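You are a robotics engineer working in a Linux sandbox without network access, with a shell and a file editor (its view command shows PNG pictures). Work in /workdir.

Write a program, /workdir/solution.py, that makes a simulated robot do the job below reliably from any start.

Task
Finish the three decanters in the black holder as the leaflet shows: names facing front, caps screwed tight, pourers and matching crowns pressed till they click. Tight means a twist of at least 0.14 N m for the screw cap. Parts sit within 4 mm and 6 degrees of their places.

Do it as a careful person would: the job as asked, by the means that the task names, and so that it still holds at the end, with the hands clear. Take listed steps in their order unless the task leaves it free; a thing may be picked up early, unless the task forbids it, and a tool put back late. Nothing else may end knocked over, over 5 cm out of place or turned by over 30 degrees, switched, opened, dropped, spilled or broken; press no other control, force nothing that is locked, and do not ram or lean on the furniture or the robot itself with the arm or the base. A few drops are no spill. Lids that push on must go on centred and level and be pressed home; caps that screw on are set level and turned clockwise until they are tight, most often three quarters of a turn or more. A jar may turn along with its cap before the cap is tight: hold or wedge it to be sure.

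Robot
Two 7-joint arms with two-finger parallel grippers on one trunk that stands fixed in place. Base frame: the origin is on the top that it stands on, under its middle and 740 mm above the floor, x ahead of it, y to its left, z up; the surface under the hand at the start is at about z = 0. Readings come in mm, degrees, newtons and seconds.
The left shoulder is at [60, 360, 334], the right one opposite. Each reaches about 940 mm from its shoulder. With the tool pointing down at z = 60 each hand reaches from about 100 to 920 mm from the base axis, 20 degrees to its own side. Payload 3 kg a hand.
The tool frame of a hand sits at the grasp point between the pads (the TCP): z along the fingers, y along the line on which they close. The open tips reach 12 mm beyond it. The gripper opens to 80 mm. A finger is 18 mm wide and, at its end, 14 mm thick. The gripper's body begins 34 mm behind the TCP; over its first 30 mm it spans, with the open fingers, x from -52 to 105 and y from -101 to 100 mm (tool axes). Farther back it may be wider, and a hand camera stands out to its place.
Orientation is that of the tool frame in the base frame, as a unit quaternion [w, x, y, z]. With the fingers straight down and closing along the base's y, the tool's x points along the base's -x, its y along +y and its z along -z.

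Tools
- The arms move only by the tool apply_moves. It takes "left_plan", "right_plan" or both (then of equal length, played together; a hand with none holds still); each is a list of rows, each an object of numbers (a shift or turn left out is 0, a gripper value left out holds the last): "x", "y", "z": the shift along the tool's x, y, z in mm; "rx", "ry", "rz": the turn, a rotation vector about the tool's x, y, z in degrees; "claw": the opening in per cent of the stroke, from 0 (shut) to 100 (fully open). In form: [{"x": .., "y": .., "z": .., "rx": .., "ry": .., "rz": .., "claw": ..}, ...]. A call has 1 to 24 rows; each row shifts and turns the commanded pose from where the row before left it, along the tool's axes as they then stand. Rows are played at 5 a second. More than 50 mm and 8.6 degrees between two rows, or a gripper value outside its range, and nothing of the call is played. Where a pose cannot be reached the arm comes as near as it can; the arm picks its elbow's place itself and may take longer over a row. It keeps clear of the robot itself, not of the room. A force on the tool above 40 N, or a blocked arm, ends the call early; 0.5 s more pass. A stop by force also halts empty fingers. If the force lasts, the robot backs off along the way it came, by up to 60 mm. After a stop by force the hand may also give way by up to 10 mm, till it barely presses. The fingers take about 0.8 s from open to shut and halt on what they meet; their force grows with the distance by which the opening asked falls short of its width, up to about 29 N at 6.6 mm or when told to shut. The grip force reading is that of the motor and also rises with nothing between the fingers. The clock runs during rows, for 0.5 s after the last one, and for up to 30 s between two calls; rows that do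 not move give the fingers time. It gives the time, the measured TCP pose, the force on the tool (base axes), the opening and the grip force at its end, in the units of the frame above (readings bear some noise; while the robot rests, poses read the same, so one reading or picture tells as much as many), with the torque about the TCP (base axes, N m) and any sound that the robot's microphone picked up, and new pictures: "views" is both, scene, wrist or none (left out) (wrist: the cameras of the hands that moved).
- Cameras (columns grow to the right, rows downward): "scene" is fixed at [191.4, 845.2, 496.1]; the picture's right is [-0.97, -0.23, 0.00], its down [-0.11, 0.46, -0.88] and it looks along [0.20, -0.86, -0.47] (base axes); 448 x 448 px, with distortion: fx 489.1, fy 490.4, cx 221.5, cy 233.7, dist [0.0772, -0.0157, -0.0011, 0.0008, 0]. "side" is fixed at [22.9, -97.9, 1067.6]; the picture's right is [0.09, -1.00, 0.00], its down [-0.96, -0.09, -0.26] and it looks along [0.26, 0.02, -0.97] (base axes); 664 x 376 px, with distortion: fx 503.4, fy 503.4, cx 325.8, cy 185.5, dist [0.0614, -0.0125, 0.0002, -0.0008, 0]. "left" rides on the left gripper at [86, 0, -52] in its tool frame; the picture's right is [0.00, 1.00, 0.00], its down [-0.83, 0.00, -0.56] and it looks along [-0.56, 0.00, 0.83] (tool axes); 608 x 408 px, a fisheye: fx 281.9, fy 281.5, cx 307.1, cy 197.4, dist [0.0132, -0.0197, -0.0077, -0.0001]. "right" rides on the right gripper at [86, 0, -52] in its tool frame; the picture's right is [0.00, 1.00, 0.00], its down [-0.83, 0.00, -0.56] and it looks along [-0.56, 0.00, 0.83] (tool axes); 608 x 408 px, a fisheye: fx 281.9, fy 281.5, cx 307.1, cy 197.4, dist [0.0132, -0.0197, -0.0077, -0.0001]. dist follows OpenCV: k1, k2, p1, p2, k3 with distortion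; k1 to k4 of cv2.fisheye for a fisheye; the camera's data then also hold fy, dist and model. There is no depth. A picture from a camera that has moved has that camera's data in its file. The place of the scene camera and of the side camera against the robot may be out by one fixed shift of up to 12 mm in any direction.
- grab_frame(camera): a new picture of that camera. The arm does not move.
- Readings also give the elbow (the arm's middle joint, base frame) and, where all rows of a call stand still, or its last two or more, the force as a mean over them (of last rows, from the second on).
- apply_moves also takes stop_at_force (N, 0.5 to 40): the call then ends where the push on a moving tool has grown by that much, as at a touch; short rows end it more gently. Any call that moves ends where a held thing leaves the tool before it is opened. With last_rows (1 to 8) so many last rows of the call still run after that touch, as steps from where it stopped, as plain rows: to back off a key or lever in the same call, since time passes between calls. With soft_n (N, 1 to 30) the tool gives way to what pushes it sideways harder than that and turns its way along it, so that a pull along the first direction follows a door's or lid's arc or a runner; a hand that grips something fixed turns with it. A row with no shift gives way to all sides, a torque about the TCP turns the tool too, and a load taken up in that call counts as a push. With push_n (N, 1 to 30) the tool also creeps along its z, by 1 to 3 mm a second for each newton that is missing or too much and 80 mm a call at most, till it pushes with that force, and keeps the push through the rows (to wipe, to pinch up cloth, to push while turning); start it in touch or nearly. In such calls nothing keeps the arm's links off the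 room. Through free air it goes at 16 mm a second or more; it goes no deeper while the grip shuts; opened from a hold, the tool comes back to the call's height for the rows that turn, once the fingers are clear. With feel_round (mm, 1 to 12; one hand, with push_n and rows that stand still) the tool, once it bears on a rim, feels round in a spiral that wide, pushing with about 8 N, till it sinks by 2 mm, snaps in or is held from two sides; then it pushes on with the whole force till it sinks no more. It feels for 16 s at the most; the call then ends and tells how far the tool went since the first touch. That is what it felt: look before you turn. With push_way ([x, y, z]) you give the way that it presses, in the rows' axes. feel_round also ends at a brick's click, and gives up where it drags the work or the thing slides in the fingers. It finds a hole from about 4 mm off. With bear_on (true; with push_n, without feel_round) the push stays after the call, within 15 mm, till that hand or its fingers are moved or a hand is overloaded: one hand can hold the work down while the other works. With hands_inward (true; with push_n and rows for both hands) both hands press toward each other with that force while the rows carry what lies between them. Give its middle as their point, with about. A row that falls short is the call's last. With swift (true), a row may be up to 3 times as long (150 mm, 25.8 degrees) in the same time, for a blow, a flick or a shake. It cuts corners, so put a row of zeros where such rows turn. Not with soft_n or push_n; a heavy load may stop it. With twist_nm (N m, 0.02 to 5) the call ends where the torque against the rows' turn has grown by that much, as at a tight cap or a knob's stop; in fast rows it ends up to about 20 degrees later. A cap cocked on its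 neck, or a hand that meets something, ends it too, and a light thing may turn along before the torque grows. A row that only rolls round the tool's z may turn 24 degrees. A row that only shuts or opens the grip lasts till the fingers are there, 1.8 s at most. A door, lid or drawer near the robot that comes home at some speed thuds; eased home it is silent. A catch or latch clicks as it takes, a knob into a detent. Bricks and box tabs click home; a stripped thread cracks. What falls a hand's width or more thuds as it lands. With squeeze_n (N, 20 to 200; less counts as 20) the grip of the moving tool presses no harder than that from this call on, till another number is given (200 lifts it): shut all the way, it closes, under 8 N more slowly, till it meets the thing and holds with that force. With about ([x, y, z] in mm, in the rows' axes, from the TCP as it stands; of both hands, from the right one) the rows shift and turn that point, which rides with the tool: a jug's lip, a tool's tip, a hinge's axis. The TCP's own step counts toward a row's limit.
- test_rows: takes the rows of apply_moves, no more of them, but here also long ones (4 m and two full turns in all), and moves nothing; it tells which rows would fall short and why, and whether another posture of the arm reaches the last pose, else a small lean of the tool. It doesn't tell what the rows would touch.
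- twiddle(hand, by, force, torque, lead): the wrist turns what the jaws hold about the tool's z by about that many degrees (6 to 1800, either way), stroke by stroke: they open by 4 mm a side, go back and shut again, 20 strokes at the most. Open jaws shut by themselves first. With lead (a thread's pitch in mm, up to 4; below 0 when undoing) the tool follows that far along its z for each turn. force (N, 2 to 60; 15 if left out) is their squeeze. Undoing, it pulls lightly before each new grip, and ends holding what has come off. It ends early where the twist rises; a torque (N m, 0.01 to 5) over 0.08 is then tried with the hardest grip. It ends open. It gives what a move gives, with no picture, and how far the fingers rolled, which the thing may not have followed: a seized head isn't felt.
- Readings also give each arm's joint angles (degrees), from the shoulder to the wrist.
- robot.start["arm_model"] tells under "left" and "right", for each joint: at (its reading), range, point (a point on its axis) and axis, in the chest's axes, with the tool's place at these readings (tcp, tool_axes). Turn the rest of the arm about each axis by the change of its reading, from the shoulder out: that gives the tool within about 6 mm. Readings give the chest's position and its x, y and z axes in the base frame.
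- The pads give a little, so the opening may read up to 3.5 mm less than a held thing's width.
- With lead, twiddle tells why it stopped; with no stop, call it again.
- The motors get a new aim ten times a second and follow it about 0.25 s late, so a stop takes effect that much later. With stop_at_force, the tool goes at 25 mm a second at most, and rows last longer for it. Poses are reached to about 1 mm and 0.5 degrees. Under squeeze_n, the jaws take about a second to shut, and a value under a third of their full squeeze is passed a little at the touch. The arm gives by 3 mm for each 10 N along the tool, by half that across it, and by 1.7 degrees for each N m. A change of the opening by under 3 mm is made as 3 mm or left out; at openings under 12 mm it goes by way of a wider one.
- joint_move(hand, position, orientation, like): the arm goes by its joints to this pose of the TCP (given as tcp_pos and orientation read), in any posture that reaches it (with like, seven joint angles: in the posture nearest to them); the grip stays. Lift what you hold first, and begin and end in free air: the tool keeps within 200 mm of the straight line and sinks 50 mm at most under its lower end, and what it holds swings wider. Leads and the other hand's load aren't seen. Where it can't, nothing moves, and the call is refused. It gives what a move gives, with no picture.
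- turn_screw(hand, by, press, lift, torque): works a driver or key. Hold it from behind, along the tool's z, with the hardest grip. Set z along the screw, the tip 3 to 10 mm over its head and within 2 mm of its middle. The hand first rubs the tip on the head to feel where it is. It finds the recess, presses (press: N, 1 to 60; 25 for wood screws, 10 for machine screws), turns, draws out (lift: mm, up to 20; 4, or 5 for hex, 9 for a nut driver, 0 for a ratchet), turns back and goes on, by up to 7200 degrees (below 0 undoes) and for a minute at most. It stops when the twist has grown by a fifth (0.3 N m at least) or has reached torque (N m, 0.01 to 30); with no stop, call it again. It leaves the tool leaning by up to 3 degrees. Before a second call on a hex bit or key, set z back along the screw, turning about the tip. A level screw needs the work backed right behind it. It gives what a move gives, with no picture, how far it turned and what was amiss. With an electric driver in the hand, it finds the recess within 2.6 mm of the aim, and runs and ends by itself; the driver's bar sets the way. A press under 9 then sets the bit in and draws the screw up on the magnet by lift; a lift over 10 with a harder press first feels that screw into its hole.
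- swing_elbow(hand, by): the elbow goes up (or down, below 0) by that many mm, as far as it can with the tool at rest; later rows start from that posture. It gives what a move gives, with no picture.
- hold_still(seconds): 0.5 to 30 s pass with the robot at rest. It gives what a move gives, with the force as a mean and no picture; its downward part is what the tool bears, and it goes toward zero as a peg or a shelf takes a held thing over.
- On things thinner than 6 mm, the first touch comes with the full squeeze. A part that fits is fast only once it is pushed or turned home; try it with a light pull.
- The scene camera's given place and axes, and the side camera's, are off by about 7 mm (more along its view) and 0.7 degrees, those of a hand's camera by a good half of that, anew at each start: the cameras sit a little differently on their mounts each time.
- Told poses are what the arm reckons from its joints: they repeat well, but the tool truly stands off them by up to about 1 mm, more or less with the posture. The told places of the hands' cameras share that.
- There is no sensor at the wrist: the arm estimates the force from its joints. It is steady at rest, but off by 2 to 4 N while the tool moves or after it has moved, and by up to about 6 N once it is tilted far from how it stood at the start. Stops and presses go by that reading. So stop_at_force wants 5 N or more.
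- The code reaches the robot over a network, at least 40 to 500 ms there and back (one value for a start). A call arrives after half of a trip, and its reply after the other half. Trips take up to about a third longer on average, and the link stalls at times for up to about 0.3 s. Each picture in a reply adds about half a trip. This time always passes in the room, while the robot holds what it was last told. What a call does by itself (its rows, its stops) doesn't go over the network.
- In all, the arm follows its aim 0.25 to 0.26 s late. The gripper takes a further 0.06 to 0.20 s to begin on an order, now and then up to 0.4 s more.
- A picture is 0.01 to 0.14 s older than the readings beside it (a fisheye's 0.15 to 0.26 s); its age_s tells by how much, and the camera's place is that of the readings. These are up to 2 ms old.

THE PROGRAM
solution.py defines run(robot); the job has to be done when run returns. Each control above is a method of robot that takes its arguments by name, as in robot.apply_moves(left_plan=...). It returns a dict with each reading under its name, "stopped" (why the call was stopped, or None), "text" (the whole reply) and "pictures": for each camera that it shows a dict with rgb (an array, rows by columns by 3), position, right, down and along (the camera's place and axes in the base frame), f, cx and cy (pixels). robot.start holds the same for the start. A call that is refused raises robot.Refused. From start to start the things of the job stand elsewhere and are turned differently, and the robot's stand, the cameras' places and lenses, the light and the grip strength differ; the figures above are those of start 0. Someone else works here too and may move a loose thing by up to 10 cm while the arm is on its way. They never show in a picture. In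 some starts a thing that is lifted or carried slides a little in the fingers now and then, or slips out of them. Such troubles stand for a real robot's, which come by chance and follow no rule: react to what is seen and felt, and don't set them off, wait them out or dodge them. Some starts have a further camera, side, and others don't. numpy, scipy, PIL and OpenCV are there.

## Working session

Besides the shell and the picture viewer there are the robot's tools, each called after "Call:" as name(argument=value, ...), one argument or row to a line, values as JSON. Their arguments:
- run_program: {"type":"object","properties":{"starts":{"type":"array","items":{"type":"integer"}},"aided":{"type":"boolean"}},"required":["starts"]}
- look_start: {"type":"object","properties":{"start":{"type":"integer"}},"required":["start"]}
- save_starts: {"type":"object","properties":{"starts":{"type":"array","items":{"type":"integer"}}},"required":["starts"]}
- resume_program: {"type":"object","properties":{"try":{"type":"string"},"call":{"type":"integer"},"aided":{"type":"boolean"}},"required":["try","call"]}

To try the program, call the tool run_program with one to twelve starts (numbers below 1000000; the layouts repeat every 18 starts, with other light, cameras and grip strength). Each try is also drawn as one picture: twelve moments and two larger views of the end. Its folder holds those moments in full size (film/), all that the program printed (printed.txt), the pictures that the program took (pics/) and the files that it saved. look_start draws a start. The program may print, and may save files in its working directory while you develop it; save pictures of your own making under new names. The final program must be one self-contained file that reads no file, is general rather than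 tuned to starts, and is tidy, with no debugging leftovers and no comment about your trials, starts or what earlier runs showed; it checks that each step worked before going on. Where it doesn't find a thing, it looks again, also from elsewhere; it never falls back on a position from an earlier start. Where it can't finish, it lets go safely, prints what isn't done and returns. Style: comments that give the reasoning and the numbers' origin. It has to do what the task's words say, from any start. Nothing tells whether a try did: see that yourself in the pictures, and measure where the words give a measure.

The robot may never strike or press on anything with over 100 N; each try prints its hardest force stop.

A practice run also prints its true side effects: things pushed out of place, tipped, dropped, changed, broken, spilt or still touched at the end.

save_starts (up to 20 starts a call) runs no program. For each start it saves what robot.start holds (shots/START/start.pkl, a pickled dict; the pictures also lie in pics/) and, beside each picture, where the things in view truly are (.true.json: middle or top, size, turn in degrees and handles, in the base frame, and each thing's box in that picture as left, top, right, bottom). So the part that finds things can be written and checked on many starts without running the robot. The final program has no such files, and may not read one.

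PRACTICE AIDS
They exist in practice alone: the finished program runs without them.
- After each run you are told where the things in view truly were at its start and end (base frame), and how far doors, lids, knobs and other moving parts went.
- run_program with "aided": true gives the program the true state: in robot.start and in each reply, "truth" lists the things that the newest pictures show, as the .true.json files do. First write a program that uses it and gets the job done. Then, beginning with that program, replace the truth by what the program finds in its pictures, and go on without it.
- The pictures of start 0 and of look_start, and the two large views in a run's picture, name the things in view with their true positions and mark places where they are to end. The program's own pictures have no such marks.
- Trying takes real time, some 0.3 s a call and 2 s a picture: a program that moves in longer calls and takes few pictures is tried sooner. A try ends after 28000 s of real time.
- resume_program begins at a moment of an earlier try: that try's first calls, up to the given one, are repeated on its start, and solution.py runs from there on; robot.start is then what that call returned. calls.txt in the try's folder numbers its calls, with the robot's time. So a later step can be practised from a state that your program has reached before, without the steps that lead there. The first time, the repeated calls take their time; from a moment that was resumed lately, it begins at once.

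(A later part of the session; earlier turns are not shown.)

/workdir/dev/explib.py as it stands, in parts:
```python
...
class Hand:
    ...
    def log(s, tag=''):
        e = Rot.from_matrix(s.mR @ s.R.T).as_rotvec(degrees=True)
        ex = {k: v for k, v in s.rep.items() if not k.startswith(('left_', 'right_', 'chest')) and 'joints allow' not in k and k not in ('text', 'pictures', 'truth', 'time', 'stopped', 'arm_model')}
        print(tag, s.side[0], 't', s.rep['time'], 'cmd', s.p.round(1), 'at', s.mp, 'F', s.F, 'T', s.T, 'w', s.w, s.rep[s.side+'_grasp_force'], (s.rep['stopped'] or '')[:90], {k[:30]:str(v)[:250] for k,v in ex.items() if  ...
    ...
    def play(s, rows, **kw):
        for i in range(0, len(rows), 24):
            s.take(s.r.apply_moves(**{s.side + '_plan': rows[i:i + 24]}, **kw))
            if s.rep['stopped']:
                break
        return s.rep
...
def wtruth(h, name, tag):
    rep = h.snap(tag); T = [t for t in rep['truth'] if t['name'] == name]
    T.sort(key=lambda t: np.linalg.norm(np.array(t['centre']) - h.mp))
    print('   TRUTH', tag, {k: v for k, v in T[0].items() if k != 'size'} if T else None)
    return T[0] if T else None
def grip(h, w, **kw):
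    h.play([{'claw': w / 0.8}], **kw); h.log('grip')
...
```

```bash
cd /workdir; d=$(ls -d runs/* | tail -1); echo $d; grep -v '^left_\|^right_\|^chest' $d/printed.txt | sed 's/cmd \[[^]]*\]//' | cut -c1-250 | head -32; tail -3 $d/calls.txt
```

```text
runs/007_start4
turn 15 l t 95.4  at [295.1  59.6 160.5] F [-0.4  1.   5.3] T [0.13 0.21 0.12] w 32.2 40.7  
    yaw 15.1 j7 59.6
turn 30 l t 96.9  at [294.9  60.1 160.3] F [-1.8  0.8  5.1] T [ 0.04 -0.13  0.04] w 32.2 41.0  
    yaw -0.3 j7 44.7
turn 45 l t 98.5  at [294.9  60.2 160.2] F [-0.7 -0.2  3.7] T [0.18 0.   0.13] w 32.2 41.1  
    yaw -14.8 j7 30.7
turn 60 l t 100.0  at [294.9  60.3 160.2] F [ 0.7 -0.1  4.1] T [0.09 0.14 0.13] w 32.2 40.9  
    yaw -29.8 j7 16.3
   TRUTH t3 {'name': 'screw cap', 'centre': [295.0, 60.0, 151.0], 'yaw': -38.0, 'tilt': 0, 'foot_top_z': [133.0, 168.0]}
turn 75 l t 101.7  at [295.   60.3 160.1] F [0.4 0.5 4.7] T [0.12 0.14 0.12] w 32.2 41.1  
    yaw -44.8 j7 1.9
turn 90 l t 103.3  at [294.9  60.3 160. ] F [-0.4  1.4  5.4] T [ 0.08 -0.17  0.15] w 32.2 40.6  
    yaw -59.9 j7 -12.7
turn 105 l t 104.8  at [295.2  60.4 159.9] F [-0.1  0.6  3.6] T [0.05 0.1  0.06] w 32.2 41.5  
    yaw -74.9 j7 -27.2
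turn 120 l t 106.4  at [295.   60.4 159.8] F [0.8 0.  2.7] T [ 0.25 -0.05 -0.05] w 32.2 41.0  
    yaw -90.2 j7 -42.0
   TRUTH t7 {'name': 'screw cap', 'centre': [295.0, 60.0, 150.0], 'yaw': -98.0, 'tilt': 0, 'foot_top_z': [133.0, 168.0]}
turn 135 l t 108.0  at [295.1  60.4 159.3] F [ 1.7 -1.1  3.6] T [ 0.17 -0.1   0.18] w 32.2 40.8  
    yaw -105.0 j7 -56.5
turn 150 l t 109.6  at [295.2  60.3 159.2] F [1.  0.2 5.9] T [ 0.09 -0.02  0.07] w 32.2 41.1  
    yaw -119.7 j7 -71.0
turn 165 l t 111.2  at [295.2  60.3 159.1] F [ 2.1 -0.1  3.3] T [-0.05  0.   -0.06] w 32.2 40.9  
    yaw -134.8 j7 -85.8
turn 180 l t 112.7  at [295.   60.1 159. ] F [1.5 0.7 2.5] T [ 0.13  0.22 -0.01] w 32.2 41.2  
    yaw -150.3 j7 -100.9
   TRUTH t11 {'name': 'screw cap', 'centre': [295.0, 60.0, 150.0], 'yaw': -158.0, 'tilt': 0, 'foot_top_z': [132.0, 167.0]}
turn 195 l t 114.4  at [295.2  60.1 158.9] F [0.4 0.3 3.9] T [ 0.06 -0.02  0.08] w 32.2 41.0  
    yaw -164.8 j7 -115.1
turn 210 l t 115.9  at [295.3  60.  158.8] F [0.8 0.  3.7] T [0.15 0.1  0.06] w 32.2 41.0  
    yaw -179.9 j7 -129.8
turn 225 l t 117.5  at [295.3  59.9 158.7] F [-0.2 -0.8  4.2] T [0.19 0.03 0.04] w 32.2 40.2  
112 122.3 s apply_moves
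113 123.8 s apply_moves
114 123.9 s grab_frame
```

```bash
cd /workdir; cat > dev/e6.py <<'E'
def run(robot):
    L, R = Hand(robot, 'left'), Hand(robot, 'right')
    grip(L, 45); L.play([{'rz': -20}] * 12); L.log(); grip(L, 0)
    for i in range(28):
        L.play([{'rz': 4}] * 2 + [{}] * 3, push_n=4); L.log('turn %d' % (8 * i + 8) + ' yaw %.1f' % np.degrees(np.arctan2(-L.mR[1, 0], -L.mR[0, 0])))
        if abs(L.T[2]) > 0.25 or i % 6 == 0: wtruth(L, 'screw cap', f't{i}')
        if abs(L.T[2]) > 1.5: break
    wtruth(L, 'screw cap', 'tend')
E
cat dev/explib.py dev/kin.py dev/e6.py > solution.py
```

```text
(no output)
```

Call:
resume_program(
  try="007_start4",
  call=113,
  aided=true,
)

```text
start 4: the program ran to its end; ended at 174 s after 37 calls; force stops 0; side effects: decanter cap is still touched; picture: runs/008_start4/film.png
truly, at the start (base frame, mm): red decanter middle [476.0, 349.0, 68.0], turned -70.0 degrees; neck collar middle [496.0, 271.0, 6.0], turned -127.0 degrees; blue decanter middle [385.0, 235.0, 68.0], turned 3.0 degrees; neck collar middle [452.0, 179.0, 6.0], turned -171.0 degrees; green decanter middle [312.0, 347.0, 68.0], turned -39.0 degrees; neck collar middle [379.0, 69.0, 6.0], turned -177.0 degrees; pourer middle [245.0, -215.0, 15.0], turned -90.0 degrees; screw cap middle [337.0, -167.0, 18.0], turned -97.0 degrees; red crown middle [442.0, -261.0, 24.0], turned -85.0 degrees; pourer middle [245.0, -270.0, 15.0], turned -90.0 degrees; screw cap middle [376.0, -292.0, 18.0], turned -95.0 degrees; blue crown middle [445.0, -353.0, 24.0], turned -79.0 degrees; pourer middle [245.0, -325.0, 15.0], turned -90.0 degrees; screw cap middle [367.0, -373.0, 18.0], turned -96.0 degrees; green crown middle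 [475.0, -148.0, 24.0], turned 168.0 degrees; decanter leaflet middle [620.0, 8.0, 133.0], turned -89.0 degrees
truly, at the end (base frame, mm): red decanter middle [476.0, 349.0, 68.0], turned -70.0 degrees; neck collar middle [496.0, 271.0, 6.0], turned -127.0 degrees; blue decanter middle [295.0, 60.0, 76.0], turned 89.0 degrees; neck collar middle [295.0, 61.0, 120.0], turned -176.0 degrees; green decanter middle [312.0, 347.0, 68.0], turned -39.0 degrees; neck collar middle [379.0, 69.0, 6.0], turned -177.0 degrees; screw cap middle [295.0, 60.0, 147.0], turned -126.0 degrees; red crown middle [442.0, -261.0, 24.0], turned -85.0 degrees; pourer middle [245.0, -270.0, 15.0], turned -90.0 degrees; screw cap middle [376.0, -292.0, 18.0], turned -95.0 degrees; blue crown middle [445.0, -353.0, 24.0], turned -79.0 degrees; pourer middle [245.0, -325.0, 15.0], turned -90.0 degrees; screw cap middle [367.0, -373.0, 18.0], turned -96.0 degrees; green crown middle [475.0, -148.0, 24.0], turned 168.0 degrees; decanter leaflet middle [620.0, 8.0, 133.0], turned -89.0 degrees
 158.2] at [294.9  60.5 155.6] F [0.9 0.3 3.5] T [0.16 0.09 0.05] w 32.5 41.5  
   TRUTH t12 {'name': 'screw cap', 'centre': [295.0, 60.0, 148.0], 'yaw': -6.0, 'tilt': 0, 'foot_top_z': [130.0, 165.0]}
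turn 112 yaw -126.8 l t 151.5 cmd [295.   59.6 158.2] at [295.   60.4 155.5] F [0.8 0.9 3.8] T [0.09 0.09 0.08] w 32.5 40.3  
turn 120 yaw -135.1 l t 153.0 cmd [295.   59.6 158.2] at [294.8  60.3 155.5] F [2.3 0.8 2.9] T [ 0.03 -0.11  0.04] w 32.5 40.8  
turn 128 yaw -142.7 l t 154.6 cmd [295.   59.6 158.2] at [295.1  60.1 155.4] F [1.2 0.4 5.5] T [0.18 0.07 0.05] w 32.5 41.2  
turn 136 yaw -150.8 l t 156.2 cmd [295.   59.6 158.2] at [295.3  60.2 155.4] F [ 0.3 -0.7  3.2] T [ 0.2   0.02 -0.08] w 32.5 40.6  
turn 144 yaw -159.0 l t 157.7 cmd [295.   59.6 158.2] at [294.7  59.8 155.2] F [ 2.6 -0.4  4. ] T [0.22 0.07 0.04] w 32.5 40.5  
turn 152 yaw -167.1 l t 159.3 cmd [295.   59.6 158.2] at [294.8  59.7 155.1] F [ 2.9 -0.5  3.7] T [0.23 0.18 0.08] w 32.5 41.3  
   TRUTH t18 {'name': 'screw cap', 'centre': [294.0, 59.0, 147.0], 'yaw': -54.0, 'tilt': 0, 'foot_top_z': [130.0, 165.0]}
turn 160 yaw -175.2 l t 160.9 cmd [295.   59.6 158.2] at [295.1  59.6 155. ] F [ 2.2 -0.1  3.8] T [0.23 0.09 0.13] w 32.5 41.2  
turn 168 yaw 177.3 l t 162.5 cmd [295.   59.6 158.2] at [295.2  60.  155. ] F [ 1.8 -2.6  2.5] T [0.17 0.24 0.01] w 32.5 40.4  
turn 176 yaw 168.9 l t 164.1 cmd [295.   59.6 158.2] at [295.2  59.8 154.9] F [ 0.8 -2.   4. ] T [0.1  0.   0.04] w 32.5 41.2  
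turn 184 yaw 161.2 l t 165.6 cmd [295.   59.6 158.2] at [294.9  59.7 154.9] F [ 1.7 -2.2  6. ] T [0.2  0.07 0.03] w 32.5 41.0  
turn 192 yaw 152.9 l t 167.2 cmd [295.   59.6 158.2] at [295.   60.  154.8] F [ 0.9 -2.5  2.9] T [ 0.11 -0.02  0.  ] w 32.5 40.8  
turn 200 yaw 145.1 l t 168.7 cmd [295.   59.6 158.2] at [295.1  59.8 154.7] F [ 1.3 -2.2  3.8] T [0.15 0.24 0.08] w 32.5 40.6  
   TRUTH t24 {'name': 'screw cap', 'centre': [294.0, 60.0, 147.0], 'yaw': -102.0, 'tilt': 0, 'foot_top_z': [129.0, 165.0]}
turn 208 yaw 136.9 l t 170.4 cmd [295.   59.6 158.2] at [295.2  59.6 154.7] F [ 2.5 -0.9  4.8] T [-0.04  0.11  0.09] w 32.5 41.1  
turn 216 yaw 129.3 l t 172.0 cmd [295.   59.6 158.2] at [295.1  59.8 154.7] F [ 1.2 -1.5  2.4] T [0.08 0.19 0.07] w 32.5 40.9  
turn 224 yaw 121.0 l t 173.5 cmd [295.   59.6 158.2] at [295.1  59.6 154.6] F [ 0.6 -0.7  3. ] T [0.07 0.15 0.04] w 32.5 40.8  
   TRUTH tend {'name': 'screw cap', 'centre': [295.0, 60.0, 147.0], 'yaw': -126.0, 'tilt': 0, 'foot_top_z': [129.0, 164.0]}
```

```bash
cd /workdir; d=$(ls -d runs/* | tail -1); echo $d; grep -v '^left_\|^right_\|^chest' $d/printed.txt | sed 's/cmd \[[^]]*\]//; s/.name.: .screw cap., .centre.://; s/.foot_top_z.*//' | cut -c1-200 | head -44; tail -1 $d/calls.txt
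```

```text
runs/008_start4
grip l t 124.8  at [294.7  59.8 156.7] F [ 0.5 -0.8 -0.4] T [0.07 0.09 0.05] w 45.1 0.0  
 l t 127.7  at [294.8  60.6 156.5] F [ 0.9 -1.5 -0.6] T [ 0.19  0.15 -0.02] w 45.1 0.0  
grip l t 129.4  at [294.8  60.4 156.5] F [ 1.  -1.7 -0.8] T [0.21 0.16 0.01] w 32.5 41.0  
turn 8 yaw -22.7 l t 130.9  at [294.9  60.5 156.5] F [-0.4  0.2  3.4] T [0.09 0.12 0.11] w 32.5 40.6  
   TRUTH t0 { [296.0, 60.0, 149.0], 'yaw': 90.0, 'tilt': 0, 
turn 16 yaw -30.9 l t 132.6  at [295.   60.5 156.4] F [ 0.2 -0.7  3.8] T [0.08 0.15 0.09] w 32.5 41.2  
turn 24 yaw -39.0 l t 134.2  at [295.   60.6 156.3] F [-0.9 -0.1  4.3] T [ 0.16  0.13 -0.11] w 32.5 40.9  
turn 32 yaw -47.0 l t 135.7  at [295.2  60.6 156.2] F [-0.4 -0.4  6.2] T [0.26 0.16 0.15] w 32.5 40.9  
turn 40 yaw -54.8 l t 137.3  at [295.2  60.7 156.2] F [-0.5 -0.6  3.5] T [ 0.14 -0.06 -0.05] w 32.5 41.0  
turn 48 yaw -62.8 l t 138.8  at [295.3  60.7 156.1] F [-0.7 -0.3  3.4] T [ 0.11 -0.02  0.06] w 32.5 40.9  
turn 56 yaw -71.0 l t 140.4  at [295.3  60.7 156.1] F [0.5 0.6 2.9] T [ 0.09 -0.14  0.06] w 32.5 40.6  
   TRUTH t6 { [295.0, 59.0, 148.0], 'yaw': 42.0, 'tilt': 0, 
turn 64 yaw -79.0 l t 142.1  at [295.5  60.6 155.7] F [ 0.4 -0.7  3.1] T [ 0.24 -0.15 -0.01] w 32.5 41.1  
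turn 72 yaw -86.8 l t 143.6  at [294.6  60.6 155.8] F [0.4 1.2 3.2] T [ 0.12 -0.28  0.09] w 32.5 40.9  
turn 80 yaw -94.8 l t 145.2  at [294.7  60.6 155.8] F [0.2 0.9 4.5] T [ 0.01  0.04 -0.03] w 32.5 40.8  
turn 88 yaw -102.9 l t 146.7  at [294.9  60.5 155.7] F [-0.6  2.2  5.8] T [-0.05  0.04  0.12] w 32.5 41.1  
turn 96 yaw -111.1 l t 148.3  at [295.   60.5 155.6] F [0.1 0.1 4.9] T [0.22 0.05 0.01] w 32.5 41.3  
turn 104 yaw -118.9 l t 149.8  at [294.9  60.5 155.6] F [0.9 0.3 3.5] T [0.16 0.09 0.05] w 32.5 41.5  
   TRUTH t12 { [295.0, 60.0, 148.0], 'yaw': -6.0, 'tilt': 0, 
turn 112 yaw -126.8 l t 151.5  at [295.   60.4 155.5] F [0.8 0.9 3.8] T [0.09 0.09 0.08] w 32.5 40.3  
turn 120 yaw -135.1 l t 153.0  at [294.8  60.3 155.5] F [2.3 0.8 2.9] T [ 0.03 -0.11  0.04] w 32.5 40.8  
turn 128 yaw -142.7 l t 154.6  at [295.1  60.1 155.4] F [1.2 0.4 5.5] T [0.18 0.07 0.05] w 32.5 41.2  
turn 136 yaw -150.8 l t 156.2  at [295.3  60.2 155.4] F [ 0.3 -0.7  3.2] T [ 0.2   0.02 -0.08] w 32.5 40.6  
turn 144 yaw -159.0 l t 157.7  at [294.7  59.8 155.2] F [ 2.6 -0.4  4. ] T [0.22 0.07 0.04] w 32.5 40.5  
turn 152 yaw -167.1 l t 159.3  at [294.8  59.7 155.1] F [ 2.9 -0.5  3.7] T [0.23 0.18 0.08] w 32.5 41.3  
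   TRUTH t18 { [294.0, 59.0, 147.0], 'yaw': -54.0, 'tilt': 0, 
turn 160 yaw -175.2 l t 160.9  at [295.1  59.6 155. ] F [ 2.2 -0.1  3.8] T [0.23 0.09 0.13] w 32.5 41.2  
turn 168 yaw 177.3 l t 162.5  at [295.2  60.  155. ] F [ 1.8 -2.6  2.5] T [0.17 0.24 0.01] w 32.5 40.4  
turn 176 yaw 168.9 l t 164.1  at [295.2  59.8 154.9] F [ 0.8 -2.   4. ] T [0.1  0.   0.04] w 32.5 41.2  
turn 184 yaw 161.2 l t 165.6  at [294.9  59.7 154.9] F [ 1.7 -2.2  6. ] T [0.2  0.07 0.03] w 32.5 41.0  
turn 192 yaw 152.9 l t 167.2  at [295.   60.  154.8] F [ 0.9 -2.5  2.9] T [ 0.11 -0.02  0.  ] w 32.5 40.8  
turn 200 yaw 145.1 l t 168.7  at [295.1  59.8 154.7] F [ 1.3 -2.2  3.8] T [0.15 0.24 0.08] w 32.5 40.6  
   TRUTH t24 { [294.0, 60.0, 147.0], 'yaw': -102.0, 'tilt': 0, 
turn 208 yaw 136.9 l t 170.4  at [295.2  59.6 154.7] F [ 2.5 -0.9  4.8] T [-0.04  0.11  0.09] w 32.5 41.1  
turn 216 yaw 129.3 l t 172.0  at [295.1  59.8 154.7] F [ 1.2 -1.5  2.4] T [0.08 0.19 0.07] w 32.5 40.9  
turn 224 yaw 121.0 l t 173.5  at [295.1  59.6 154.6] F [ 0.6 -0.7  3. ] T [0.07 0.15 0.04] w 32.5 40.8  
   TRUTH tend { [295.0, 60.0, 147.0], 'yaw': -126.0, 'tilt': 0, 
150 173.6 s grab_frame
```

```bash
cd /workdir; sed -i 's/range(28)/range(30)/; s/i % 6 == 0/i % 10 == 9/' dev/e6.py; cat dev/explib.py dev/kin.py dev/e6.py > solution.py
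```

```text
(no output)
```

Call:
resume_program(
  try="008_start4",
  call=149,
  aided=true,
)

```text
start 4: the program ran to its end; ended at 226 s after 39 calls; force stops 0; side effects: decanter cap is still touched; picture: runs/009_start4/film.png
truly, at the start (base frame, mm): red decanter middle [476.0, 349.0, 68.0], turned -70.0 degrees; neck collar middle [496.0, 271.0, 6.0], turned -127.0 degrees; blue decanter middle [385.0, 235.0, 68.0], turned 3.0 degrees; neck collar middle [452.0, 179.0, 6.0], turned -171.0 degrees; green decanter middle [312.0, 347.0, 68.0], turned -39.0 degrees; neck collar middle [379.0, 69.0, 6.0], turned -177.0 degrees; pourer middle [245.0, -215.0, 15.0], turned -90.0 degrees; screw cap middle [337.0, -167.0, 18.0], turned -97.0 degrees; red crown middle [442.0, -261.0, 24.0], turned -85.0 degrees; pourer middle [245.0, -270.0, 15.0], turned -90.0 degrees; screw cap middle [376.0, -292.0, 18.0], turned -95.0 degrees; blue crown middle [445.0, -353.0, 24.0], turned -79.0 degrees; pourer middle [245.0, -325.0, 15.0], turned -90.0 degrees; screw cap middle [367.0, -373.0, 18.0], turned -96.0 degrees; green crown middle [475.0, -148.0, 24.0], turned 168.0 degrees; decanter leaflet middle [620.0, 8.0, 133.0], turned -89.0 degrees
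truly, at the end (base frame, mm): red decanter middle [476.0, 349.0, 68.0], turned -70.0 degrees; neck collar middle [496.0, 271.0, 6.0], turned -127.0 degrees; blue decanter middle [295.0, 60.0, 76.0], turned 88.0 degrees; neck collar middle [296.0, 61.0, 120.0], turned -178.0 degrees; green decanter middle [312.0, 347.0, 68.0], turned -39.0 degrees; neck collar middle [379.0, 69.0, 6.0], turned -177.0 degrees; screw cap middle [295.0, 60.0, 145.0], turned 20.0 degrees; red crown middle [442.0, -261.0, 24.0], turned -85.0 degrees; pourer middle [245.0, -270.0, 15.0], turned -90.0 degrees; screw cap middle [376.0, -292.0, 18.0], turned -95.0 degrees; blue crown middle [445.0, -353.0, 24.0], turned -79.0 degrees; pourer middle [245.0, -325.0, 15.0], turned -90.0 degrees; screw cap middle [367.0, -373.0, 18.0], turned -96.0 degrees; green crown middle [475.0, -148.0, 24.0], turned 168.0 degrees; decanter leaflet middle [620.0, 8.0, 133.0], turned -89.0 degrees
   59.5 154.7] at [294.9  60.1 152. ] F [1.2 1.1 6.7] T [ 0.03  0.27 -0.03] w 32.5 41.5  
turn 136 yaw -135.0 l t 205.0 cmd [295.   59.5 154.7] at [294.9  60.1 152. ] F [ 0.1 -0.4  3.8] T [ 0.08 -0.04 -0.01] w 32.5 41.1  
turn 144 yaw -142.9 l t 206.5 cmd [295.   59.5 154.7] at [294.9  60.3 151.9] F [ 0.8 -1.   1.5] T [ 0.12  0.05 -0.12] w 32.5 40.8  
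turn 152 yaw -151.0 l t 208.1 cmd [295.   59.5 154.7] at [294.9  60.  151.8] F [0.9 1.4 4.9] T [0.16 0.07 0.  ] w 32.5 40.9  
turn 160 yaw -159.1 l t 209.7 cmd [295.   59.5 154.7] at [295.   60.2 151.8] F [-1.   0.2  3.4] T [0.11 0.06 0.1 ] w 32.5 40.7  
   TRUTH t19 {'name': 'screw cap', 'centre': [295.0, 60.0, 145.0], 'yaw': 73.0, 'tilt': 0, 'foot_top_z': [128.0, 163.0]}
turn 168 yaw -166.9 l t 211.3 cmd [295.   59.5 154.7] at [294.9  60.  151.7] F [1.1 0.5 3.5] T [ 0.13 -0.08  0.1 ] w 32.5 41.0  
turn 176 yaw -175.0 l t 212.9 cmd [295.   59.5 154.7] at [295.   60.  151.6] F [1.1 0.1 3.9] T [0.02 0.03 0.12] w 32.5 40.9  
turn 184 yaw 177.0 l t 214.4 cmd [295.   59.5 154.7] at [294.9  60.  151.6] F [ 1.3 -0.3  3.4] T [ 0.1   0.2  -0.01] w 32.5 40.9  
turn 192 yaw 169.0 l t 216.0 cmd [295.   59.5 154.7] at [294.9  60.  151.5] F [0.7 0.8 3. ] T [ 0.12 -0.01  0.12] w 32.5 40.9  
turn 200 yaw 161.4 l t 217.5 cmd [295.   59.5 154.7] at [295.   60.  151.4] F [-0.6 -1.6  3.9] T [0.2  0.15 0.07] w 32.5 41.3  
turn 208 yaw 153.5 l t 219.1 cmd [295.   59.5 154.7] at [295.   60.  151.4] F [0.2 0.3 3.3] T [0.16 0.05 0.2 ] w 32.5 40.7  
turn 216 yaw 146.4 l t 220.6 cmd [295.   59.5 154.7] at [295.   59.9 151.3] F [ 2.  -1.4  3.5] T [0.18 0.04 0.73] w 32.5 40.9  
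   TRUTH t26 {'name': 'screw cap', 'centre': [295.0, 60.0, 145.0], 'yaw': 20.0, 'tilt': 0, 'foot_top_z': [128.0, 163.0]}
turn 224 yaw 137.7 l t 222.3 cmd [295.   59.5 154.7] at [294.8  60.1 151.2] F [-0.8 -0.2  3.1] T [ 0.16 -0.15  0.33] w 32.5 40.9  
   TRUTH t27 {'name': 'screw cap', 'centre': [295.0, 60.0, 145.0], 'yaw': 20.0, 'tilt': 0, 'foot_top_z': [128.0, 163.0]}
turn 232 yaw 129.3 l t 223.9 cmd [295.   59.5 154.7] at [294.9  60.  151.2] F [-0.1 -0.2  6.2] T [ 0.18 -0.09  0.25] w 32.2 41.1  
turn 240 yaw 122.5 l t 225.5 cmd [295.   59.5 154.7] at [295.6  59.5 151.2] F [ 2.8 -3.6  3. ] T [0.08 0.05 0.75] w 31.8 40.9  
   TRUTH t29 {'name': 'screw cap', 'centre': [295.0, 60.0, 145.0], 'yaw': 20.0, 'tilt': 0, 'foot_top_z': [128.0, 163.0]}
   TRUTH tend {'name': 'screw cap', 'centre': [295.0, 60.0, 145.0], 'yaw': 20.0, 'tilt': 0, 'foot_top_z': [128.0, 163.0]}
```

```bash
cd /workdir; d=$(ls -d runs/* | tail -1); echo $d; grep -v '^left_\|^right_\|^chest' $d/printed.txt | sed 's/cmd \[[^]]*\]//; s/.name.: .screw cap., .centre.://; s/.foot_top_z.*//; s/F \[[^]]*\]//' | cut -c1-200 | head -64; tail -1 $d/calls.txt
```

```text
runs/009_start4
grip l t 174.5  at [295.   60.3 153.1]  T [ 0.    0.13 -0.01] w 45.5 0.0  
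 l t 177.4  at [294.7  59.9 153.3]  T [ 0.15  0.11 -0.05] w 45.5 0.0  
grip l t 178.4  at [294.6  59.9 153.2]  T [ 0.16  0.04 -0.03] w 32.5 41.1  
turn 8 yaw -6.9 l t 179.9  at [295.   59.9 153.1]  T [-0.01  0.07  0.04] w 32.5 41.1  
turn 16 yaw -14.9 l t 181.5  at [295.2  60.  153. ]  T [0.12 0.16 0.02] w 32.5 41.1  
turn 24 yaw -22.7 l t 183.0  at [295.2  60.1 153. ]  T [0.17 0.02 0.04] w 32.5 41.3  
turn 32 yaw -30.7 l t 184.6  at [295.2  60.  152.9]  T [0.25 0.07 0.05] w 32.5 41.4  
turn 40 yaw -38.8 l t 186.2  at [295.2  60.  152.8]  T [0.15 0.16 0.01] w 32.5 41.2  
turn 48 yaw -47.0 l t 187.7  at [295.2  60.  152.8]  T [ 0.15  0.18 -0.05] w 32.5 41.2  
turn 56 yaw -55.0 l t 189.3  at [295.1  60.  152.7]  T [0.2  0.05 0.09] w 32.5 41.5  
turn 64 yaw -63.1 l t 190.8  at [294.9  60.  152.7]  T [ 0.14 -0.21  0.03] w 32.5 40.5  
turn 72 yaw -71.0 l t 192.4  at [295.2  60.  152.6]  T [ 0.02 -0.16  0.01] w 32.5 41.0  
turn 80 yaw -78.9 l t 193.9  at [295.1  60.1 152.5]  T [ 0.22 -0.3   0.15] w 32.5 41.0  
   TRUTH t9 { [295.0, 60.0, 146.0], 'yaw': 154.0, 'tilt': 0, 
turn 88 yaw -87.0 l t 195.6  at [295.   60.1 152.5]  T [ 0.18 -0.19  0.11] w 32.5 41.3  
turn 96 yaw -94.9 l t 197.2  at [294.9  60.1 152.3]  T [ 0.15  0.05 -0.1 ] w 32.5 40.9  
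turn 104 yaw -102.9 l t 198.7  at [294.9  60.1 152.2]  T [ 0.2  -0.28  0.21] w 32.5 41.3  
turn 112 yaw -111.0 l t 200.3  at [294.8  60.1 152.2]  T [ 0.3  -0.01 -0.01] w 32.5 40.9  
turn 120 yaw -119.1 l t 201.9  at [295.   60.1 152.1]  T [ 0.11 -0.14  0.09] w 32.5 41.6  
turn 128 yaw -127.0 l t 203.4  at [294.9  60.1 152. ]  T [ 0.03  0.27 -0.03] w 32.5 41.5  
turn 136 yaw -135.0 l t 205.0  at [294.9  60.1 152. ]  T [ 0.08 -0.04 -0.01] w 32.5 41.1  
turn 144 yaw -142.9 l t 206.5  at [294.9  60.3 151.9]  T [ 0.12  0.05 -0.12] w 32.5 40.8  
turn 152 yaw -151.0 l t 208.1  at [294.9  60.  151.8]  T [0.16 0.07 0.  ] w 32.5 40.9  
turn 160 yaw -159.1 l t 209.7  at [295.   60.2 151.8]  T [0.11 0.06 0.1 ] w 32.5 40.7  
   TRUTH t19 { [295.0, 60.0, 145.0], 'yaw': 73.0, 'tilt': 0, 
turn 168 yaw -166.9 l t 211.3  at [294.9  60.  151.7]  T [ 0.13 -0.08  0.1 ] w 32.5 41.0  
turn 176 yaw -175.0 l t 212.9  at [295.   60.  151.6]  T [0.02 0.03 0.12] w 32.5 40.9  
turn 184 yaw 177.0 l t 214.4  at [294.9  60.  151.6]  T [ 0.1   0.2  -0.01] w 32.5 40.9  
turn 192 yaw 169.0 l t 216.0  at [294.9  60.  151.5]  T [ 0.12 -0.01  0.12] w 32.5 40.9  
turn 200 yaw 161.4 l t 217.5  at [295.   60.  151.4]  T [0.2  0.15 0.07] w 32.5 41.3  
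turn 208 yaw 153.5 l t 219.1  at [295.   60.  151.4]  T [0.16 0.05 0.2 ] w 32.5 40.7  
turn 216 yaw 146.4 l t 220.6  at [295.   59.9 151.3]  T [0.18 0.04 0.73] w 32.5 40.9  
   TRUTH t26 { [295.0, 60.0, 145.0], 'yaw': 20.0, 'tilt': 0, 
turn 224 yaw 137.7 l t 222.3  at [294.8  60.1 151.2]  T [ 0.16 -0.15  0.33] w 32.5 40.9  
   TRUTH t27 { [295.0, 60.0, 145.0], 'yaw': 20.0, 'tilt': 0, 
turn 232 yaw 129.3 l t 223.9  at [294.9  60.  151.2]  T [ 0.18 -0.09  0.25] w 32.2 41.1  
turn 240 yaw 122.5 l t 225.5  at [295.6  59.5 151.2]  T [0.08 0.05 0.75] w 31.8 40.9  
   TRUTH t29 { [295.0, 60.0, 145.0], 'yaw': 20.0, 'tilt': 0, 
   TRUTH tend { [295.0, 60.0, 145.0], 'yaw': 20.0, 'tilt': 0, 
188 225.7 s grab_frame
```

```bash
cd /workdir; ls; ls dev tmp runs; cat dev/explib.py; cat dev/kin.py
```

```text
dev
pics
runs
shots
solution.py
start0
tmp
dev:
e1.py
e2.py
e3.py
e4.py
e5.py
e6.py
explib.py
fit0.py
kin.py
vu.py

runs:
002_start4
003_start4
004_start4
005_start4
006_start4
007_start4
008_start4
009_start4

tmp:
a.png
b.png
f1.py
f2.py
k1.py
m_scene0.png
m_scene1.png
m_side0.png
m_side1.png
m_side2.png
mont.py
q4.pkl
q4b.pkl
tr.py
import numpy as np, cv2, pickle
from scipy.spatial.transform import Rotation as Rot
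DOWN = np.diag([-1.0, 1.0, -1.0])
def quat2R(q): return Rot.from_quat([q[1], q[2], q[3], q[0]]).as_matrix()
def Rz(a): return Rot.from_euler('z', a, degrees=True).as_matrix()
def Ry(a): return Rot.from_euler('y', a, degrees=True).as_matrix()
def Rx(a): return Rot.from_euler('x', a, degrees=True).as_matrix()
def ori(yaw=0, pitch=0): return Rz(yaw) @ Ry(-pitch) @ DOWN
class Hand:
    def __init__(s, robot, side):
        s.r, s.side = robot, side
        s.take(robot.start); s.p, s.R = s.mp.copy(), s.mR.copy()
    def take(s, rep):
        s.rep = rep
        s.mp = np.array(rep[s.side + '_tcp_pos'], float); s.mR = quat2R(rep[s.side + '_orientation'])
        s.F = np.array(rep[s.side + '_contact_force']); s.T = np.array(rep[s.side + '_torque']); s.w = rep[s.side + '_gripper_width']
        s.j = rep[s.side + '_joint angles']
    def sync(s): s.p, s.R = s.mp.copy(), s.mR.copy()
    def log(s, tag=''):
        e = Rot.from_matrix(s.mR @ s.R.T).as_rotvec(degrees=True)
        ex = {k: v for k, v in s.rep.items() if not k.startswith(('left_', 'right_', 'chest')) and 'joints allow' not in k and k not in ('text', 'pictures', 'truth', 'time', 'stopped', 'arm_model')}
        print(tag, s.side[0], 't', s.rep['time'], 'cmd', s.p.round(1), 'at', s.mp, 'F', s.F, 'T', s.T, 'w', s.w, s.rep[s.side+'_grasp_force'], (s.rep['stopped'] or '')[:90], {k[:30]:str(v)[:250] for k,v in ex.items() if not k.startswith('stop')} or '')
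    def rows(s, p, R, step=45, turn=8, claw=None):
        p = s.p if p is None else np.array(p, float); R = s.R if R is None else R
        rv = Rot.from_matrix(s.R.T @ R).as_rotvec(degrees=True)
        n = max(1, int(np.ceil(max(np.linalg.norm(p - s.p) / step, np.linalg.norm(rv) / turn))))
        out = []; d = (p - s.p) / n; dR = Rot.from_rotvec(rv / n, degrees=True).as_matrix(); Rc = s.R
        for i in range(n):
            t = Rc.T @ d
            row = dict(x=float(t[0]), y=float(t[1]), z=float(t[2]), rx=float(rv[0] / n), ry=float(rv[1] / n), rz=float(rv[2] / n))
            if claw is not None: row['claw'] = claw / 0.8
            out.append(row); Rc = Rc @ dR
        s.p, s.R = p.copy(), R.copy()
        return out
    def play(s, rows, **kw):
        for i in range(0, len(rows), 24):
            s.take(s.r.apply_moves(**{s.side + '_plan': rows[i:i + 24]}, **kw))
            if s.rep['stopped']:
                break
        return s.rep
    def go(s, p=None, R=None, step=45, turn=8, claw=None, **kw):
        return s.play(s.rows(p, R, step, turn, claw), **kw)
    def snap(s, name=None):
        rep = s.r.grab_frame(camera=s.side)
        if name:
            pickle.dump(rep, open(name + '.pkl', 'wb'))
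        return rep
def R2quat(R):
    x, y, z, w = Rot.from_matrix(R).as_quat(); return [float(w), float(x), float(y), float(z)]
def jmove(h, p, R, like=None):
    kw = {} if like is None else dict(like=[float(a) for a in like])
    t0 = h.rep['time']; j0 = np.array(h.j)
    try:
        rep = h.r.joint_move(hand=h.side, position=[float(a) for a in p], orientation=R2quat(R), **kw)
    except h.r.Refused as e:
        print('REFUSED', p, like, e); return False
    h.take(rep); h.p, h.R = np.array(p, float), R.copy()
    print('jmove like', None if like is None else np.round(like), 'maxdj', np.abs(np.array(h.j) - j0).max().round(), 'dt', round(rep['time'] - t0, 1)); h.log()
    return True
def best(k, p, R, f=None):
    Q = k.ik(np.array(p, float), R, np.arange(-205, 119, 3.)).reshape(-1, 7); Q = Q[np.isfinite(Q).all(1)]
    m = np.minimum(Q - k.rng[:, 0], k.rng[:, 1] - Q).min(1)
    sc = np.minimum(m, 10) - 0.02 * np.abs(Q[:, 2]) - 0.02 * np.abs(Q[:, 0]) + (f(Q) if f else 0)
    return Q[np.argmax(sc)]
def trows(h, p, R):
    p0, R0 = h.p, h.R
    rows = h.rows(p, R, 1000, 170); h.p, h.R = p0, R0
    rep = h.r.test_rows(**{h.side + '_plan': rows}); print('TEST', p, {k: v for k, v in rep.items() if k not in ('truth', 'pictures')})

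def truth(h, name, near=None, show=True):
    T = [t for t in h.r.grab_frame(camera='side')['truth'] if t['name'] == name]
    if near is not None: T.sort(key=lambda t: np.linalg.norm(np.array(t['centre'][:2]) - near[:2]))
    if not T: print('no', name); return None
    if show: print('   TRUTH', {k: v for k, v in T[0].items() if k != 'size'})
    return T[0]
def wtruth(h, name, tag):
    rep = h.snap(tag); T = [t for t in rep['truth'] if t['name'] == name]
    T.sort(key=lambda t: np.linalg.norm(np.array(t['centre']) - h.mp))
    print('   TRUTH', tag, {k: v for k, v in T[0].items() if k != 'size'} if T else None)
    return T[0] if T else None
def grip(h, w, **kw):
    h.play([{'claw': w / 0.8}], **kw); h.log('grip')
def dz(h, d, step=10, **kw):
    h.go(h.p + [0, 0, d], step=step, **kw); h.log('dz')
    if h.rep['stopped']: h.sync()

def exact(h, p, n=3):
    for i in range(n):
        e = np.array(p) - h.mp
        if np.abs(e).max() < 0.35: break
        h.go(h.p + e); 
    h.log('exact %d' % i)
import numpy as np, pickle
from scipy.spatial.transform import Rotation as Rot
def spin(axis, deg):
    k = np.cross(np.eye(3), axis)
    t = np.radians(deg)[..., None, None]
    return np.eye(3) + np.sin(t) * k + (1 - np.cos(t)) * (k @ k)
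def turned(R, v): return (R @ np.asarray(v, float)[..., None])[..., 0]
def angle_about(axis, u, v):
    return np.degrees(np.arctan2(np.cross(u, v) @ axis, (u * v).sum(-1) - (u @ axis) * (v @ axis)))
def two_turns(a, b, u, v, sign):
    ca, cb = v @ a, u @ b
    with np.errstate(invalid='ignore'):
        cn = sign * np.sqrt((v * v).sum(-1) - ca ** 2 - cb ** 2)
    mid = ca[..., None] * a + cb[..., None] * b + cn[..., None] * np.cross(a, b)
    return angle_about(a, mid, v), angle_about(b, u, mid)
class Kin:
    def __init__(s, start, side):
        m = start['arm_model'][side]
        s.at = np.array(m['at']); s.rng = np.array(m['range'])
        o = np.array(start['chest position'])
        s.pt = np.array(m['point']) + o; s.ax = np.array(m['axis']); s.ax /= np.linalg.norm(s.ax, axis=1)[:, None]
        s.tcp = np.array(m['tcp']) + o; s.R = np.array(m['tool_axes']).T
    def fk(s, q):
        q = np.asarray(q, float)
        R = np.broadcast_to(np.eye(3), q.shape[:-1] + (3, 3)); t = np.zeros(q.shape[:-1] + (3,)); P = []; A = []
        for i in range(7):
            P.append(R @ s.pt[i] + t); A.append(R @ s.ax[i])
            R = R @ spin(s.ax[i], q[..., i] - s.at[i]); t = P[-1] - R @ s.pt[i]
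        return R @ s.tcp + t, R @ s.R, np.stack(P, -2), np.stack(A, -2)
    def ik(s, p, R, last):
        """-> (..., 4 branches, 7), nan where none"""
        ax, (sh, el, wr) = s.ax, s.pt[[0, 3, 4]]
        G = R @ s.R.T; on7 = p + G @ (s.pt[6] - s.tcp)
        G = G @ spin(ax[6], s.at[6] - last)
        w = on7 + G @ (wr - s.pt[6]) - sh
        a, b = sh - el, wr - el
        with np.errstate(invalid='ignore'):
            bend = np.degrees(np.arccos((a @ a + b @ b - (w * w).sum(-1)) / (2 * np.linalg.norm(a) * np.linalg.norm(b))))
        d4 = angle_about(ax[3], b, a) % 360 - bend
        out = []
        for s1 in (1, -1):
            d5, d6 = two_turns(ax[4], ax[5], turned(np.swapaxes(G, -1, -2), -w), turned(spin(ax[3], -d4), a) - b, s1)
            U = G @ spin(ax[5], -d6) @ spin(ax[4], -d5) @ spin(ax[3], -d4)
            for s2 in (1, -1):
                d1, d2 = two_turns(ax[0], ax[1], np.broadcast_to(ax[2], w.shape), U @ ax[2], s2)
                d3 = angle_about(ax[2], ax[3], spin(ax[1], -d2) @ spin(ax[0], -d1) @ U @ ax[3])
                out.append(np.stack([d1, d2, d3, d4, d5, d6, last - s.at[6] + 0 * d1], -1) + s.at)
        mid = s.rng.mean(1)
        return (np.stack(out, -2) - mid + 180) % 360 - 180 + mid
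```

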